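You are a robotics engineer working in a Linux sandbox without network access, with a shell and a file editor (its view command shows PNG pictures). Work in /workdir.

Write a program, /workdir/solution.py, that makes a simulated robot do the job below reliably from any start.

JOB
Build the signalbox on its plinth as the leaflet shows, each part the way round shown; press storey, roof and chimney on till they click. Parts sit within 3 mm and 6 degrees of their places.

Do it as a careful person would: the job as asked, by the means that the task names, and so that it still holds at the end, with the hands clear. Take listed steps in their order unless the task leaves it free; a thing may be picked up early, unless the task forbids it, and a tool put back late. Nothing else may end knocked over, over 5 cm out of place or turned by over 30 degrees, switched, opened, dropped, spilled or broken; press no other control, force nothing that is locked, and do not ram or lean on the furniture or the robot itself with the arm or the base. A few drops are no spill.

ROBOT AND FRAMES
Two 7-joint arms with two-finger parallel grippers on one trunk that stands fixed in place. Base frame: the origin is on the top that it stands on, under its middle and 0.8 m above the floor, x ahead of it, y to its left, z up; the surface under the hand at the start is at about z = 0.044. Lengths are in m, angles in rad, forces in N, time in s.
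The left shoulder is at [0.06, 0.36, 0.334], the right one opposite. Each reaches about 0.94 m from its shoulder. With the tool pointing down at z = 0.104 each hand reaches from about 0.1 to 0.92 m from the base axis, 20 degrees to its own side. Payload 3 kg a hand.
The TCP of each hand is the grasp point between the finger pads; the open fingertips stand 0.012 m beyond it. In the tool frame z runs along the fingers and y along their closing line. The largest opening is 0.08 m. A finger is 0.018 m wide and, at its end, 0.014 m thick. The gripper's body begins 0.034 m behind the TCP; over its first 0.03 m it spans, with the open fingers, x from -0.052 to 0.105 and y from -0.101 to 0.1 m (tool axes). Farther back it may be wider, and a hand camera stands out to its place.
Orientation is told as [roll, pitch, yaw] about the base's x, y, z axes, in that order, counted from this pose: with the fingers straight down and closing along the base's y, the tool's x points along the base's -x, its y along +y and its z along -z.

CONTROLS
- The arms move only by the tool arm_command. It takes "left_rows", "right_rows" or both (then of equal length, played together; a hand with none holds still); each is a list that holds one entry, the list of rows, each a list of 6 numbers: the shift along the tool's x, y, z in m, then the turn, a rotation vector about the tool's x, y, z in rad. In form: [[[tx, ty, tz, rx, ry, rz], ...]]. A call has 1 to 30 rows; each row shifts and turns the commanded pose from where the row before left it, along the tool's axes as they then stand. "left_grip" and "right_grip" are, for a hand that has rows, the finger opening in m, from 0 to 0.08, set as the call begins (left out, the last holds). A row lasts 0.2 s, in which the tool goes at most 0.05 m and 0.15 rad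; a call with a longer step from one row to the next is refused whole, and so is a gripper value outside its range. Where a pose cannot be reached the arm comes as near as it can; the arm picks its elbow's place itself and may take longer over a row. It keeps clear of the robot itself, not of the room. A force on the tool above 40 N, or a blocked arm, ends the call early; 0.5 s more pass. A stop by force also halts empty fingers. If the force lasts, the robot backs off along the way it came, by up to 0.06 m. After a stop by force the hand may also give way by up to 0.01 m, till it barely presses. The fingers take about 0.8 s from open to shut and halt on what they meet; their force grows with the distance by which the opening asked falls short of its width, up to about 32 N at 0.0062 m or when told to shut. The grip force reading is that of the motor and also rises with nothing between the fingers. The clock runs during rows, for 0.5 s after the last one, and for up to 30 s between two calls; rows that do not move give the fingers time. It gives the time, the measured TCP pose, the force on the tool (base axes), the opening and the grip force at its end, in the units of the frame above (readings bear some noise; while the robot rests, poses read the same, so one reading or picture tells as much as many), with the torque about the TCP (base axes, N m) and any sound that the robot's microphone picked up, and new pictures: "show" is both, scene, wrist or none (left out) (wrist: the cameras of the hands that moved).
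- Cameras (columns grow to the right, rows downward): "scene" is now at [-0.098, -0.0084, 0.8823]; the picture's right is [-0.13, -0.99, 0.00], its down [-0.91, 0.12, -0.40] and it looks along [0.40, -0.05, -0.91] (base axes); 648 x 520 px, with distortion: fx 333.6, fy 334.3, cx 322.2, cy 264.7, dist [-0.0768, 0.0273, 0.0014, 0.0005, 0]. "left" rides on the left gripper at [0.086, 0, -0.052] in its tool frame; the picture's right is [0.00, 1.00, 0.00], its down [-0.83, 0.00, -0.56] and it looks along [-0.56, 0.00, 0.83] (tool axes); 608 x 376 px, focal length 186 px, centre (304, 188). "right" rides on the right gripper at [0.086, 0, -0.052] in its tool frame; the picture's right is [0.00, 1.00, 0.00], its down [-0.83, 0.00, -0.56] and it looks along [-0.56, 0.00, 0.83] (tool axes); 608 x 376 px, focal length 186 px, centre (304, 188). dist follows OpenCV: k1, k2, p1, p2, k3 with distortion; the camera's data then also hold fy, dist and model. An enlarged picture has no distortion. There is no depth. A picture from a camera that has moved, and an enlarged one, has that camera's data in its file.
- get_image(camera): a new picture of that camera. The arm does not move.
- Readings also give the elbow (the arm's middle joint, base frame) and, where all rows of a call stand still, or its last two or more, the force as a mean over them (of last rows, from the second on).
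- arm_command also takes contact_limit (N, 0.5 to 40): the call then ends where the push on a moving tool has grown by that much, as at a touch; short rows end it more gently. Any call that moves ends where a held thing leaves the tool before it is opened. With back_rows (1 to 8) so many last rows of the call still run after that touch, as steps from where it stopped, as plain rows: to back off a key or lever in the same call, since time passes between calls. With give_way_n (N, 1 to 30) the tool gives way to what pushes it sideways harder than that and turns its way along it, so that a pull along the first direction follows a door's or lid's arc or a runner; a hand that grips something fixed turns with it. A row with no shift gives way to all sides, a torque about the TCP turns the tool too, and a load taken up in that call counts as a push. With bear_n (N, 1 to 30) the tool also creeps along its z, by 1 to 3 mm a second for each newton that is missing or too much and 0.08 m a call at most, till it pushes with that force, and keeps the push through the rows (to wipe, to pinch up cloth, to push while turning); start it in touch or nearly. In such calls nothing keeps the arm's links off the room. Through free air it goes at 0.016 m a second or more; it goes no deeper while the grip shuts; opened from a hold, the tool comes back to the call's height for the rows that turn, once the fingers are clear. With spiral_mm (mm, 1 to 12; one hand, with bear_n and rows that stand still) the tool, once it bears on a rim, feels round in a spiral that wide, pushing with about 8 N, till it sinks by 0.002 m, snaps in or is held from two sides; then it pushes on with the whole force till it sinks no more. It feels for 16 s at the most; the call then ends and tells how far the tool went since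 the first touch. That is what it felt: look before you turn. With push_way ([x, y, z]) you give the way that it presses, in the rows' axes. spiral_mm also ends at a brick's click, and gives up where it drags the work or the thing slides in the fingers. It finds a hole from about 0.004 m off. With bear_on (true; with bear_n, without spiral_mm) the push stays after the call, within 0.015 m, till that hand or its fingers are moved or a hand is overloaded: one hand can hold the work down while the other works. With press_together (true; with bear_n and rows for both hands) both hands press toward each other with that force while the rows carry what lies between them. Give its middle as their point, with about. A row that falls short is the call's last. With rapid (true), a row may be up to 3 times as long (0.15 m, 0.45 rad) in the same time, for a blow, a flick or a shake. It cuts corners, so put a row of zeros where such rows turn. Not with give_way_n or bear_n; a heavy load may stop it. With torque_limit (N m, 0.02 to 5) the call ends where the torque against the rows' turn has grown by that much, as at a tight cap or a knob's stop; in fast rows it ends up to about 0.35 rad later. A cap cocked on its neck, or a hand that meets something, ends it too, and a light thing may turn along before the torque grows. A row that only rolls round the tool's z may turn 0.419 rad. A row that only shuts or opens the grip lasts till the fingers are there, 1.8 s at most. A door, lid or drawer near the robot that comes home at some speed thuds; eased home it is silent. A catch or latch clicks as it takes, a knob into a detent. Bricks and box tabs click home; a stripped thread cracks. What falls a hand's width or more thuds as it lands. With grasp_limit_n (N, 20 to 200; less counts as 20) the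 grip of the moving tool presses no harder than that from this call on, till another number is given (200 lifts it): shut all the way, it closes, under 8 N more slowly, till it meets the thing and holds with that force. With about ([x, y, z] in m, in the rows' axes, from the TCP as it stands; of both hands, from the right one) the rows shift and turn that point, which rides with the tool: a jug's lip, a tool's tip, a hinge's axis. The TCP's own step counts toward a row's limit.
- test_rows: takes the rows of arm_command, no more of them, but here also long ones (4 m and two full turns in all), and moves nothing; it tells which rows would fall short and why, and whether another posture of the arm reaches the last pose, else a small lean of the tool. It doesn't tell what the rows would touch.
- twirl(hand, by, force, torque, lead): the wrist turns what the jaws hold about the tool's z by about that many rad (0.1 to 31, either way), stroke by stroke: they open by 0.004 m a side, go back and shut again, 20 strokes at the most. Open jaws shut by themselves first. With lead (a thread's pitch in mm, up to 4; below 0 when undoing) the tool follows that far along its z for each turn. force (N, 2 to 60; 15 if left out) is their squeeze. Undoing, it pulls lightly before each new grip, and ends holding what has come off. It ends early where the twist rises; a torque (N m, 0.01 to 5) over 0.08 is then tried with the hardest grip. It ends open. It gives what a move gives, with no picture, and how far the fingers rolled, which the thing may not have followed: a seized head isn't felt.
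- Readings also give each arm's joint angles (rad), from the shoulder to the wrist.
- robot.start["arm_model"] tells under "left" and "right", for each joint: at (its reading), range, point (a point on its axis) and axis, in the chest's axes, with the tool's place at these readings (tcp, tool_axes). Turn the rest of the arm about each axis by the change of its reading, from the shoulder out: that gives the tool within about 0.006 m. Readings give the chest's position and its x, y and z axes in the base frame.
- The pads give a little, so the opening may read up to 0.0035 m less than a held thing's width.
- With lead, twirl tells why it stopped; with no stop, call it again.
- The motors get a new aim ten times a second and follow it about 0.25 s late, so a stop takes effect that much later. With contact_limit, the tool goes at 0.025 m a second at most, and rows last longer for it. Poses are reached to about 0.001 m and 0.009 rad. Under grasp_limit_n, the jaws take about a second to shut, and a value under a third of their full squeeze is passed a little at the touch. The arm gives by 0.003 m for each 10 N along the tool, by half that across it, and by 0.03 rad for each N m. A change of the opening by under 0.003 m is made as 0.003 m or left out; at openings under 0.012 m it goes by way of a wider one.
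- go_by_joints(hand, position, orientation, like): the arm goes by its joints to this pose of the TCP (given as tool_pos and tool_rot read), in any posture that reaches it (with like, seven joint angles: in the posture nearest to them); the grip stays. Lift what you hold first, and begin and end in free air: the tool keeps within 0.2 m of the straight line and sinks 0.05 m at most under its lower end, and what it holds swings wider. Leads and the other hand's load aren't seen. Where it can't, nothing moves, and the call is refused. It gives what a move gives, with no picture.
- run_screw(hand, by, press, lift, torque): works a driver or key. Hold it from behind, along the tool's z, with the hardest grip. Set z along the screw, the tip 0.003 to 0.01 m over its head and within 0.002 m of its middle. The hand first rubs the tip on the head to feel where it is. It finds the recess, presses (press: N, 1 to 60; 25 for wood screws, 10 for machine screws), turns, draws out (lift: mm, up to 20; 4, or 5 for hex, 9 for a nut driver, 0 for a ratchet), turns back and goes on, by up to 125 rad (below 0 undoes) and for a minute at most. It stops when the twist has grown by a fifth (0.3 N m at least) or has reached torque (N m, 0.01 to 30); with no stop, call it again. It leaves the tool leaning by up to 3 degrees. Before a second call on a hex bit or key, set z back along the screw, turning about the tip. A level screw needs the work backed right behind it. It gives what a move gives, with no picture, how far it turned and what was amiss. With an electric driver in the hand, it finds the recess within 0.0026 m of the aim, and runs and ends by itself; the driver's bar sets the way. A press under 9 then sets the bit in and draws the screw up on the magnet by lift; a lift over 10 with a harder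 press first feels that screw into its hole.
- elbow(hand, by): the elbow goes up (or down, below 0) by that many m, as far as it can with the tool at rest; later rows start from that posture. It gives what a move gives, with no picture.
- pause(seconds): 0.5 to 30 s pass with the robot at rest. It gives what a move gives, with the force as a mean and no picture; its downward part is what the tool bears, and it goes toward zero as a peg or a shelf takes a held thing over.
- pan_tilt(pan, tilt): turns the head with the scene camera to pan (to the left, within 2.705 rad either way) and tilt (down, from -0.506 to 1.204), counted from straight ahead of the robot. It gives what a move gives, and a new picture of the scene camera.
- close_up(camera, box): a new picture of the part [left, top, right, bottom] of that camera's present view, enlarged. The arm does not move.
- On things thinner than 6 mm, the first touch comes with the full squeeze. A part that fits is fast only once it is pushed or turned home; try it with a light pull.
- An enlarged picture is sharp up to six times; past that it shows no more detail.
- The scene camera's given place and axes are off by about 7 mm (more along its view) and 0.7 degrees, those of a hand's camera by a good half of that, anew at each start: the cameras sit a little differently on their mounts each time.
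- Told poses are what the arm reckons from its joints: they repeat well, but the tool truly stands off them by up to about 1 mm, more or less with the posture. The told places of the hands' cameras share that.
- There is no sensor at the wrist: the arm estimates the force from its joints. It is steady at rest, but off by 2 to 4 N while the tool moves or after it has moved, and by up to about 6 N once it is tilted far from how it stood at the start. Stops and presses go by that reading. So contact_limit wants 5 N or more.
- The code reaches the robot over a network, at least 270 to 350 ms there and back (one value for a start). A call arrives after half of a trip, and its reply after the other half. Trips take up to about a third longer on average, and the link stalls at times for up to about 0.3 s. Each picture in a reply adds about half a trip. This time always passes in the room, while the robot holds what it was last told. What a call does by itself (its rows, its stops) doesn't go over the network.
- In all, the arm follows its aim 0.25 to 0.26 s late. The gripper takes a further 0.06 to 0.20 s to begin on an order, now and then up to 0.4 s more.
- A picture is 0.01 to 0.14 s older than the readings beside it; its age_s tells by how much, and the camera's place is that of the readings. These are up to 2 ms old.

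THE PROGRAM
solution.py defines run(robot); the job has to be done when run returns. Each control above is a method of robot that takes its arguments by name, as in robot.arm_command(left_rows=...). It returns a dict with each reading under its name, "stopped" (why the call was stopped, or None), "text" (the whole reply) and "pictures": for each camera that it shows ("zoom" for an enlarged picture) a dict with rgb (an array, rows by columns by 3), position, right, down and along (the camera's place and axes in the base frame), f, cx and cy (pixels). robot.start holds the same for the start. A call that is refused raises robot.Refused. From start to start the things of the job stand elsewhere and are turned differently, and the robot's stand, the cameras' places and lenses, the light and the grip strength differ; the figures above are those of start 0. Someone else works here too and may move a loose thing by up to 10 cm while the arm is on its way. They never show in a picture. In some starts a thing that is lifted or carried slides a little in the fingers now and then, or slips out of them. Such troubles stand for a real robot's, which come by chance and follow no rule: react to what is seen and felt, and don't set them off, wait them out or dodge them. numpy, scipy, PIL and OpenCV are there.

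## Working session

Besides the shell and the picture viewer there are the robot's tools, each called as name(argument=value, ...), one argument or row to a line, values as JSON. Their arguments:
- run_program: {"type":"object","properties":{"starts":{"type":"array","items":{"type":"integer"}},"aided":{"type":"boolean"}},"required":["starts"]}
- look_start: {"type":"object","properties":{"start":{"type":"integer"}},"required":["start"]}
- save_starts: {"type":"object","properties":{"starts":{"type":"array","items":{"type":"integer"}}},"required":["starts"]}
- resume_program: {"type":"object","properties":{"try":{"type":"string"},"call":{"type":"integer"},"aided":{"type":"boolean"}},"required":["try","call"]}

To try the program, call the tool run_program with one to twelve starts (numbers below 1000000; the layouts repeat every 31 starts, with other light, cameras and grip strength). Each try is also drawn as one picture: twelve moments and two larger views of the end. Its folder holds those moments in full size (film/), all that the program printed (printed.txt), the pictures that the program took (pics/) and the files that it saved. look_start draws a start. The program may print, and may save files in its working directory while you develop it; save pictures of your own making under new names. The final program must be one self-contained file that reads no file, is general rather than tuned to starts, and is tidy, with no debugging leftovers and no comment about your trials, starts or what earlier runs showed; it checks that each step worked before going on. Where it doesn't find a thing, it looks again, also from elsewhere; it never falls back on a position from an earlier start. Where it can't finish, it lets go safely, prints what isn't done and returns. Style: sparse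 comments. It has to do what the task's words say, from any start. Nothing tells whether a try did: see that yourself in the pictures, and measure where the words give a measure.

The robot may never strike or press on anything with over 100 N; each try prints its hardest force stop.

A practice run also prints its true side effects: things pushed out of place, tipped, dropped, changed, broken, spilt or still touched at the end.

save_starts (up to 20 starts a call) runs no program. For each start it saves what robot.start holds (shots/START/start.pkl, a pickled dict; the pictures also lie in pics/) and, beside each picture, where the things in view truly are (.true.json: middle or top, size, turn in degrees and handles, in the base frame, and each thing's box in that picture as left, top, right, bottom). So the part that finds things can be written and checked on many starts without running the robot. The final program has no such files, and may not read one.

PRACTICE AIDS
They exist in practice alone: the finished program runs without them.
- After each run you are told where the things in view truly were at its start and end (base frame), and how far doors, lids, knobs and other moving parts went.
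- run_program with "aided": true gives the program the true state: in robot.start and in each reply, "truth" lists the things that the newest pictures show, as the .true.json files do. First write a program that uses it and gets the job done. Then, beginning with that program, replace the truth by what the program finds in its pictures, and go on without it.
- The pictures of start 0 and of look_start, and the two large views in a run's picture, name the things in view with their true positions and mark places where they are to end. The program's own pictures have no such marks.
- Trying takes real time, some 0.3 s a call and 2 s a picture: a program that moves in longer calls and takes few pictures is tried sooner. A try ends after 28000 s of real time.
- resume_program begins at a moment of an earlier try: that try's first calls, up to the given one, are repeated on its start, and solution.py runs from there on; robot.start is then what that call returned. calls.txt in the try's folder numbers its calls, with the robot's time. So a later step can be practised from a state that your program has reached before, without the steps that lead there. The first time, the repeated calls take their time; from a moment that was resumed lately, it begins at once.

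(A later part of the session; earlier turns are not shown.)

```bash
cd /workdir && ls -la . src v | head -120
```

```text
.:
total 108
drwxr-xr-x  8 agent agent  4096 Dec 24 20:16 .
drwxr-xr-x 22 root  root   4096 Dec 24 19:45 ..
-rw-r--r--  1 agent agent  2659 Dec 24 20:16 body.py
-rw-r--r--  1 agent agent  2040 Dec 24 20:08 calib_dev.py
-rw-r--r--  1 agent agent  7901 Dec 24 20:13 dev.py
-rw-r--r--  1 agent agent  3144 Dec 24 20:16 devhead.py
-rw-r--r--  1 agent agent   718 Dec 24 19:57 lg.py
-rw-r--r--  1 agent agent  2092 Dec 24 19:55 lib0.py
-rw-r--r--  1 agent agent  1848 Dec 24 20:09 m_plinth.py
-rw-r--r--  1 agent agent   699 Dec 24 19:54 mont.py
drwxr-xr-x  2 agent agent  4096 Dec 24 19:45 pics
drwxr-xr-x  8 agent agent  4096 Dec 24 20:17 runs
drwxr-xr-x 33 agent agent  4096 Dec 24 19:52 shots
-rw-r--r--  1 agent agent 27043 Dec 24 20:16 solution.py
drwxr-xr-x  2 agent agent  4096 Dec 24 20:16 src
drwxr-xr-x  3 agent agent  4096 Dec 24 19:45 start0
-rw-r--r--  1 agent agent   687 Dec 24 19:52 summ.py
-rw-r--r--  1 agent agent   783 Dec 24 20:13 t.py
drwxr-xr-x  2 agent agent  4096 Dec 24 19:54 v

src:
total 32
drwxr-xr-x 2 agent agent 4096 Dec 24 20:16 .
drwxr-xr-x 8 agent agent 4096 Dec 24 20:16 ..
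-rw-r--r-- 1 agent agent 5527 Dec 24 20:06 a_geom.py
-rw-r--r-- 1 agent agent 8048 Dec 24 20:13 c_arm.py
-rw-r--r-- 1 agent agent 7665 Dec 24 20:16 d_motion.py

v:
total 3980
drwxr-xr-x 2 agent agent    4096 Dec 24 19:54 .
drwxr-xr-x 8 agent agent    4096 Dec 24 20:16 ..
-rw-r--r-- 1 agent agent 1621986 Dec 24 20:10 a.png
-rw-r--r-- 1 agent agent 2444136 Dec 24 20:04 b.png
```

```bash
cd /workdir && cat src/a_geom.py src/c_arm.py src/d_motion.py
```

```text
import itertools

import cv2
import numpy as np
from scipy.spatial import ConvexHull
from scipy.spatial.transform import Rotation

MM = 1e-3
DEG = np.pi / 180
UP = np.array([0.0, 0.0, 1.0])
DOWN = np.diag([-1.0, 1.0, -1.0, 1.0])


# ---------------------------------------------------------------- poses

def unit(v):
    return v / np.maximum(np.linalg.norm(v, axis=-1, keepdims=True), 1e-12)


def pose(p=(0, 0, 0), turn=(0, 0, 0)):
    T = np.eye(4)
    T[:3, :3] = Rotation.from_rotvec(turn).as_matrix()
    T[:3, 3] = p
    return T


def shift(x=0.0, y=0.0, z=0.0):
    T = np.eye(4)
    T[:3, 3] = x, y, z
    return T


def rot_x(a):
    return pose(turn=(a, 0, 0))


def rot_y(a):
    return pose(turn=(0, a, 0))


def rot_z(a):
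    return pose(turn=(0, 0, a))


def inv(T):
    return np.linalg.inv(T)


def apply(T, p):
    return np.asarray(p) @ T[:3, :3].T + T[:3, 3]


def turn_of(T):
    return Rotation.from_matrix(T[..., :3, :3]).as_rotvec()


def gap(A, B):
    return np.linalg.norm(A[:3, 3] - B[:3, 3]), np.linalg.norm(turn_of(inv(A) @ B))


def nudge(T, step):
    """Shift T by step[:3] and turn it about its own origin by step[3:], in outer axes."""
    out = pose(turn=step[3:]) @ T
    out[:3, 3] = T[:3, 3] + step[:3]
    return out


def blend(A, B, s):
    return nudge(A, s * np.r_[B[:3, 3] - A[:3, 3], turn_of(B @ inv(A))])


# ---------------------------------------------------------------- shapes

def block(xs, ys, zs, colour):
    return np.array(list(itertools.product(xs, ys, zs)), float), colour


def rod(x, y, radii, zs, colour, sides=16):
    a = (np.arange(sides) + 0.5) * 2 * np.pi / sides
    rings = [np.c_[x + r * np.cos(a), y + r * np.sin(a), np.full(sides, z)]
             for r, z in zip(np.broadcast_to(radii, 2), zs)]
    return np.vstack(rings), colour


def rim(xs, ys, zs, width, colour):
    (x0, x1), (y0, y1) = xs, ys
    return [block(xs, (y0, y0 + width), zs, colour), block(xs, (y1 - width, y1), zs, colour),
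            block((x0, x0 + width), (y0 + width, y1 - width), zs, colour),
            block((x1 - width, x1), (y0 + width, y1 - width), zs, colour)]


def mirrored(pieces, sx=(1, -1), sy=(1, -1)):
    return [(v * (a, b, 1), colour) for a in sx for b in sy for v, colour in pieces]


class Shape:
    """A union of coloured convex pieces (given in mm), with sample points along its edges."""

    def __init__(self, pieces, spacing=3.0):
        planes, edges = [], []
        for corners, _ in pieces:
            faces = ConvexHull(corners).equations
            faces = faces[[i for i, f in enumerate(faces)
                           if not (np.abs(faces[:i] - f).max(1) < 1e-6).any()]]
            planes.append(faces * (1, 1, 1, MM))
            on = np.abs(corners @ faces[:, :3].T + faces[:, 3]) < 1e-6
            for i, j in itertools.combinations(range(len(corners)), 2):
                both = faces[on[i] & on[j], :3]
                if len(both) == 2:
                    run = corners[j] - corners[i]
                    n = max(1, round(np.linalg.norm(run) / spacing))
                    edges += [np.r_[(corners[i] + run * (k + 0.5) / n) * MM, unit(run), both.ravel()]
                              for k in range(n)]
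        self.planes = np.vstack(planes)
        self.first = np.cumsum([0] + [len(p) for p in planes[:-1]])
        self.colours = np.array([colour for _, colour in pieces])
        self.corners = np.vstack([v for v, _ in pieces]) * MM
        self.corners = self.corners[ConvexHull(self.corners).vertices]
        self.centre = (self.corners.min(0) + self.corners.max(0)) / 2
        self.radius = np.linalg.norm(self.corners - self.centre, axis=1).max()
        edges = np.array(edges)
        edges = edges[self._are_real(edges)]
        self.points, self.runs, self.normal_a, self.normal_b = np.split(edges, 4, axis=1)
        self.smooth = (self.normal_a * self.normal_b).sum(1) > 0.85

    def piece_at(self, p):
        inside = np.maximum.reduceat(p @ self.planes[:, :3].T + self.planes[:, 3], self.first, axis=1) < 0
        return np.where(inside.any(1), len(self.first) - 1 - inside[:, ::-1].argmax(1), -1)

    def _are_real(self, edges):
        """Drop edges that are buried, or are seams in a flat face of one colour."""
        u = edges[:, 6:9]
        v = np.cross(edges[:, 3:6], u)
        ring = np.array([self.piece_at(edges[:, :3] + 0.1 * MM * (np.cos(a) * u + np.sin(a) * v))
                         for a in (np.arange(24) + 0.5) * np.pi / 12])
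        filled = (ring >= 0).sum(0)
        colour = self.colours[ring]
        mixed = np.where(ring >= 0, colour, 99).min(0) != np.where(ring >= 0, colour, -1).max(0)
        smooth = (edges[:, 6:9] * edges[:, 9:]).sum(1) > 0.85
        return (filled > 0) & (filled < 24) & ((filled != 12) | mixed | smooth)

    def cast(self, eye, targets):
        """First hit of each ray, as a fraction of the way to its target (inf: none), and its colour."""
        start = (eye @ self.planes[:, :3].T + self.planes[:, 3]).astype(np.float32)
        rate = ((targets - eye) @ self.planes[:, :3].T).astype(np.float32)
        rate[rate == 0] = 1e-12
        t = -start / rate
        enter = np.maximum.reduceat(np.where(rate < 0, t, -np.inf), self.first, axis=1)
        leave = np.minimum.reduceat(np.where(rate > 0, t, np.inf), self.first, axis=1)
        enter = np.where((enter < leave) & (enter > 0), enter, np.inf)[:, ::-1]
        nearest = enter.min(1)
        return nearest, np.where(np.isfinite(nearest), self.colours[::-1][enter.argmin(1)], -1)


# ---------------------------------------------------------------- collision boxes

def solid(xs, ys, zs, T=np.eye(4)):
    """An oriented box (given in mm) as one row: centre, axes, half sizes."""
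    span = np.array([xs, ys, zs]) * MM
    return np.r_[apply(T, span.mean(1)), T[:3, :3].ravel(), np.abs(span[:, 1] - span[:, 0]) / 2]


def split(boxes):
    return boxes[..., :3], boxes[..., 3:12].reshape(*boxes.shape[:-1], 3, 3), boxes[..., 12:]


def carried(T, boxes):
    c, R, h = split(np.asarray(boxes))
    turn = T[..., None, :3, :3]
    c = (turn @ c[..., None])[..., 0] + T[..., None, :3, 3]
    return np.concatenate([c, (turn @ R).reshape(*c.shape[:-1], 9), np.broadcast_to(h, c.shape)], -1)


def point_distance(points, boxes):
    c, R, h = split(boxes)
    local = points @ R.transpose(1, 0, 2).reshape(3, -1) - np.einsum('bi,bij->bj', c, R).ravel()
    out = np.abs(local.reshape(*points.shape[:-1], -1, 3)) - h
    return np.sqrt((np.maximum(out, 0) ** 2).sum(-1)) + np.minimum(out.max(-1), 0)


def separation(moving, fixed, enough=0.03):
    """Least separating-axis gap between each set of moving boxes and the fixed boxes."""
    least = np.full(len(moving), enough)
    if not len(fixed):
        return least
    reach = np.linalg.norm(moving[..., 12:], axis=-1)[..., None]
    n, i, j = np.nonzero(point_distance(moving[..., :3], fixed) < reach + enough)
    (ca, Ra, ha), (cb, Rb, hb) = split(moving[n, i]), split(fixed[j])
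    R = Ra.transpose(0, 2, 1) @ Rb
    t = ((cb - ca)[:, None] @ Ra)[:, 0]
    A = np.abs(R)
    gaps = [np.abs(t) - ha - (A @ hb[..., None])[..., 0],
            np.abs((t[:, None] @ R)[:, 0]) - hb - (ha[:, None] @ A)[:, 0]]
    p, q = [1, 2, 0], [2, 0, 1]
    for k, u, v in zip(range(3), p, q):
        length = np.sqrt(np.maximum(1 - R[:, k] ** 2, 0))
        apart = (np.abs(t[:, [v]] * R[:, u] - t[:, [u]] * R[:, v]) - ha[:, [u]] * A[:, v] - ha[:, [v]] * A[:, u]
                 - hb[:, p] * A[:, k][:, q] - hb[:, q] * A[:, k][:, p])
        gaps.append(np.where(length > 0.02, apart / np.maximum(length, 0.02), -1))
    np.minimum.at(least, n, np.hstack(gaps).max(1))
    return least


PALM = np.array([
    solid((-20, 20), (-102, 102), (-108, -34)),
    solid((-53, -20), (-18, 18), (-80, -40)),
    solid((-14, 14), (-15, 15), (-14, 14), shift(0.092, 0, -0.064) @ rot_y(-34 * DEG)),
    solid((-32, 32), (-6, 6), (-6, 6), shift(0.056, 0, -0.084) @ rot_y(-20 * DEG)),
    solid((-45, 45), (-45, 45), (-160, -96)),
    solid((-12, 12), (-104, 104), (-128, -108)),
    solid((-75, -20), (-75, 75), (-150, -108)),
])


def finger_boxes(width):
    w = width / MM / 2
    return np.array([box for s in (1, -1) for box in (
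        solid((-9, 9), (s * w, s * (w + 14.5)), (-8, 12)),
        solid((-10, 10), (s * (w + 6), s * (w + 21)), (-18, -8)),
        solid((-10.5, 10.5), (s * (w + 6), s * (w + 27)), (-34, -18)))])


def hand_boxes(width):
    return np.vstack([PALM, finger_boxes(width)])


ROBOT_BOXES = np.array(
    [solid((-70, 50), (-50, 50), (0, 130)), solid((-25, 25), (-25, 25), (100, 950), rot_y(-9 * DEG))]
    + [box for y in (360, -360) for box in (solid((-100, 135), (y - 95, y + 95), (0, 35)),
                                            solid((-70, 130), (y - 72, y + 72), (0, 150)),
                                            solid((-5, 125), (y - 65, y + 65), (0, 280)))])


# ---------------------------------------------------------------- arm kinematics

class Kinematics:
    def __init__(self, model, chest):
        self.zero = np.array(model['at'])
        self.low, self.high = np.array(model['range']).T
        self.axes = unit(np.array(model['axis']))
        self.points = np.array(model['point']) + chest
        self.tool = np.eye(4)
        self.tool[:3, :3] = Rotation.from_matrix(np.array(model['tool_axes']).T).as_matrix()
        self.tool[:3, 3] = np.array(model['tcp']) + chest
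        self.cross = np.array([np.cross(np.eye(3), a) for a in self.axes])
        self._place_balls()

    def _place_balls(self):
        shoulder, _, upper, elbow, wrist = self.points[:5]
        a = self.axes
        fore = a[4] * np.sign(a[4] @ (wrist - elbow))
        balls = [(0, shoulder + s * 0.06 * a[1], 0.072) for s in (1, -1)]
        balls += [(1, shoulder + s * (upper - shoulder), 0.062) for s in (0.35, 0.6, 0.85)]
        balls += [(2, elbow + s * 0.055 * a[3], 0.068) for s in (1, -1)]
        balls += [(4, wrist - back * fore - out * a[5], r) for back, out, r in (
            (0.34, 0, 0.062), (0.28, 0, 0.062), (0.21, 0, 0.06), (0.14, 0.04, 0.05),
            (0.07, 0.07, 0.045), (0, 0.07, 0.058), (0, 0, 0.055))]
        balls += [(5, apply(self.tool, (0, 0, z)), 0.05) for z in (-0.19, -0.25)]
        balls += [(5, (wrist + apply(self.tool, (0, 0, -0.21))) / 2, 0.055)]
        self.arm_balls = len(balls)
        balls += [(6, apply(self.tool, p), r) for p, r in (
            ((0, 0, -0.135), 0.06), ((0, 0, -0.07), 0.055), ((0, 0.07, -0.075), 0.048),
            ((0, -0.07, -0.075), 0.048), ((0.09, 0, -0.065), 0.028),
            ((0, 0.04, -0.008), 0.03), ((0, -0.04, -0.008), 0.03))]
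        self.ball_link, self.ball_at, self.ball_size = (np.array(x) for x in zip(*balls))

    def frames(self, q):
        t = (np.atleast_2d(q) - self.zero)[..., None, None]
        G = np.zeros((len(t), 7, 4, 4))
        G[..., :3, :3] = np.eye(3) + np.sin(t) * self.cross + (1 - np.cos(t)) * (self.cross @ self.cross)
        G[..., :3, 3] = self.points - (G[..., :3, :3] @ self.points[..., None])[..., 0]
        G[..., 3, 3] = 1
        for i in range(1, 7):
            G[:, i] = G[:, i - 1] @ G[:, i]
        return G

    def forward(self, q):
        return self.frames(q)[:, 6] @ self.tool

    def balls(self, q):
        G = self.frames(q)[:, self.ball_link]
        return (G[..., :3, :3] @ self.ball_at[..., None])[..., 0] + G[..., :3, 3]

    def solve(self, goals, q, steps=30, rest=None):
        """Damped least squares for a batch of tool poses; with rest, spare motion leans toward it."""
        q = np.array(q, float)
        low, high = self.low + 0.06, self.high - 0.06
        for k in range(steps + 1):
            G = self.frames(q)
            T = G[:, 6] @ self.tool
            error = np.c_[goals[:, :3, 3] - T[:, :3, 3],
                          0.3 * turn_of(goals[:, :3, :3] @ T[:, :3, :3].transpose(0, 2, 1))]
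            if k == steps:
                return q, np.linalg.norm(error, axis=1) < 0.001
            axes = (G[..., :3, :3] @ self.axes[..., None])[..., 0]
            points = (G[..., :3, :3] @ self.points[..., None])[..., 0] + G[..., :3, 3]
            Jt = np.concatenate([np.cross(axes, T[:, None, :3, 3] - points), 0.3 * axes], 2)
            J = Jt.transpose(0, 2, 1)
            lean = np.zeros_like(q)
            if rest is not None and k < steps - 5:
                lean = 0.12 * (rest - q) + np.maximum(low + 0.35 - q, 0) - np.maximum(q - high + 0.35, 0)
            want = error[..., None] - J @ lean[..., None]
            step = lean + (Jt @ np.linalg.solve(J @ Jt + 2e-4 * np.eye(6), want))[..., 0]
            q = np.clip(q + step / np.maximum(1, np.abs(step).max(1, keepdims=True) / 0.5), low, high)

    def postures(self, goals, lean=0.0):
        """Elbow-up solutions for a batch of tool poses; lean swings the elbow to one side."""
        wrist = goals[:, :3, 3] - 0.2 * goals[:, :3, 2] - self.points[0]
        seed = np.tile([0.0, 0.1, 0.0, 2.2, 0.0, 1.0, 0.0], (len(goals), 1))
        seed[:, 0] = np.arctan2(wrist[:, 1], wrist[:, 0]) * self.axes[0, 2] - lean
        seed[:, 2] = lean
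        G = self.frames(seed)[:, 6]
        rest = turn_of(goals[:, :3, :3] @ (G @ self.tool)[:, :3, :3].transpose(0, 2, 1))
        q7 = (rest * (G[:, :3, :3] @ self.axes[6])).sum(1)
        middle = (self.low[6] + self.high[6]) / 2
        seed[:, 6] = np.clip((q7 - middle + np.pi) % (2 * np.pi) + middle - np.pi, self.low[6], self.high[6])
        return self.solve(goals, seed, rest=seed)

    def slack(self, q):
        return np.minimum(q - self.low, self.high - q).min(-1)


# ---------------------------------------------------------------- motion

class Trouble(Exception):
    pass


class Arm:
    def __init__(self, rig, name):
        self.rig, self.name = rig, name
        start = rig.robot.start
        self.kin = Kinematics(start['arm_model'][name], np.array(start['chest position']))
        self.read(start)
        self.aim = self.tool.copy()
        self.opening = self.width
        self.load = np.zeros((0, 15))
        self.mount_error = np.eye(4)
        self.other = None

    def read(self, reply):
        if self.name + '_tool_pos' in reply:
            turn = Rotation.from_euler('xyz', reply[self.name + '_tool_rot']).as_rotvec()
            self.tool = pose(reply[self.name + '_tool_pos'], turn) @ DOWN
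            self.q = np.array(reply[self.name + '_joint angles'])
            self.width = reply[self.name + '_width']
            self.force = np.array(reply[self.name + '_contact_force'])

    def margin(self, q, scene, boxes=None):
        """Room to spare for each posture: the hand's own, and the links' beyond a safety distance."""
        kin, rival = self.kin, self.other.kin
        q = np.atleast_2d(q)
        if boxes is None:
            boxes = np.vstack([hand_boxes(self.width), self.load])
        scene = np.vstack([scene, ROBOT_BOXES, carried(self.other.tool, self.other.load)])
        room = separation(carried(kin.forward(q), boxes), scene)
        balls, size = kin.balls(q), kin.ball_size
        links = slice(4, kin.arm_balls)
        free = point_distance(balls[:, links], scene).min(2) - size[links] - 0.008
        theirs = np.linalg.norm(balls[:, :, None] - rival.balls(self.other.q), axis=3) - rival.ball_size
        own = np.linalg.norm(balls[:, 11:, None] - balls[:, None, :4], axis=3) - size[:4]
        return np.min([room, free.min(1), (theirs.min(2) - size).min(1) - 0.02,
                       (own.min(2) - size[11:]).min(1) - 0.008], axis=0)

    def reach(self, goals, scene, boxes=None):
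        """The best posture for each tool pose, and its margin (negative where there is none)."""
        goals = np.asarray(goals)
        best, room, merit = np.zeros((len(goals), 7)), np.full(len(goals), -1.0), np.full(len(goals), -9.0)
        for lean in (0.0, 0.7, -0.7):
            todo = np.flatnonzero(merit < 0.019)
            if not len(todo):
                break
            q, solved = self.kin.postures(goals[todo], lean)
            todo, q = todo[solved], q[solved]
            if len(todo):
                margin = self.margin(q, scene, boxes)
                value = np.minimum(margin, 0.02) + 0.05 * np.minimum(self.kin.slack(q) - 0.15, 0)
                better = value > merit[todo] + 0.001
                todo = todo[better]
                best[todo], room[todo], merit[todo] = q[better], margin[better], value[better]
        return best, room

    def route(self, goal, scene):
        """Joint waypoints to goal: straight if that is free, else from two random trees."""
        need = min(0.015, self.margin([self.q, goal], scene).min() - 0.002)

        def free(a, b):
            steps = np.linspace(a, b, 2 + int(np.abs(b - a).max() / 0.03))
            return all(self.margin(steps[k::4], scene).min() > need for k in range(min(4, len(steps))))

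        if free(self.q, goal):
            return [self.q, goal]
        trees = [[[self.q]], [[goal]]]
        low = np.maximum(np.minimum(self.q, goal) - 0.7, self.kin.low + 0.1)
        high = np.minimum(np.maximum(self.q, goal) + 0.7, self.kin.high - 0.1)
        for k in range(900):
            mine, theirs = trees[k % 2], trees[1 - k % 2]
            aim = self.rig.random.uniform(low, high)
            if k < 6:
                raised = shift(z=0.06 * (1 + k // 2)) @ self.kin.forward(mine[0][0])
                aim = self.kin.solve(raised, mine[0])[0][0]
            branch = min(mine, key=lambda path: np.linalg.norm(path[-1] - aim))
            new = branch[-1] + (aim - branch[-1]) * min(1, 0.6 / (np.linalg.norm(aim - branch[-1]) + 1e-9))
            if not free(branch[-1], new):
                continue
            mine.append(branch + [new])
            meet = min(theirs, key=lambda path: np.linalg.norm(path[-1] - new))
            if free(new, meet[-1]):
                path = (mine[-1] + meet[::-1])[::-1 if k % 2 else 1]
                short = [0]
                while short[-1] < len(path) - 1:
                    i = short[-1]
                    short.append(next(j for j in range(len(path) - 1, i, -1) if j == i + 1 or free(path[i], path[j])))
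                return [path[i] for i in short]
        raise Trouble('no free way for the %s arm' % self.name)

    def travel(self, goal, scene):
        path = self.route(goal, scene)
        for a, b in zip(path, path[1:]):
            self._swing(a, b)

    def _swing(self, a, b, depth=0):
        tools = self.kin.forward(np.linspace(a, b, 11))
        track = tools[:, :3, 3]
        bulge = np.linalg.norm(track - np.linspace(track[0], track[-1], 11), axis=1).max()
        sag = min(track[0, 2], track[-1, 2]) - track[:, 2].min()
        if bulge < 0.12 and sag < 0.03:
            angles = Rotation.from_matrix((tools[-1] @ DOWN)[:3, :3]).as_euler('xyz')
            try:
                reply = self.rig.call('go_by_joints', hand=self.name, position=track[-1].tolist(),
                                      orientation=angles.tolist(), like=b.tolist())
            except self.rig.robot.Refused:
                if depth >= 3:
                    raise Trouble('the %s arm refused its way' % self.name)
            else:
                self.aim = self.tool.copy() if reply['stopped'] else tools[-1]
                if reply['stopped']:
                    raise Trouble(reply['stopped'])
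                return
        self._swing(a, (a + b) / 2, depth + 1)
        self._swing((a + b) / 2, b, depth + 1)

    def rows(self, goals, step):
        rows, at = [], self.aim
        for goal in goals:
            distance, angle = gap(at, goal)
            n = max(1, int(np.ceil(max(distance / step, angle / min(0.12, 8 * step)) - 1e-6)))
            track = [blend(at, goal, k / n) for k in range(n + 1)]
            rows += [np.r_[D[:3, 3], turn_of(D)].tolist() for D in (inv(a) @ b for a, b in zip(track, track[1:]))]
            at = goal
        return rows

    def move(self, *goals, step=0.02, grip=None, **options):
        """Move in straight lines through the tool poses; tells why it stopped, if it did."""
        rows = self.rows(goals, step)
        if grip is not None:
            self.opening = options[self.name + '_grip'] = float(np.clip(grip, 0, 0.08))
        for k in range(0, len(rows), 30):
            reply = self.rig.call('arm_command', **{self.name + '_rows': [rows[k:k + 30]]}, **options)
            if reply['stopped']:
                self.aim = self.tool.copy()
                return reply['stopped']
        distance, angle = gap(goals[-1], self.tool)
        self.aim = goals[-1].copy() if distance < 0.006 and angle < 0.06 else self.tool.copy()
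        return None

    def grip(self, opening, **options):
        return self.move(self.aim, grip=opening, **options)


class Rig:
    def __init__(self, robot):
        self.robot = robot
        self.random = np.random.default_rng(0)
        self.left, self.right = Arm(self, 'left'), Arm(self, 'right')
        self.left.other, self.right.other = self.right, self.left
        self.arms = [self.left, self.right]
        self.heard = []

    def call(self, control, **arguments):
        reply = getattr(self.robot, control)(**arguments)
        for arm in self.arms:
            arm.read(reply)
        return reply
```

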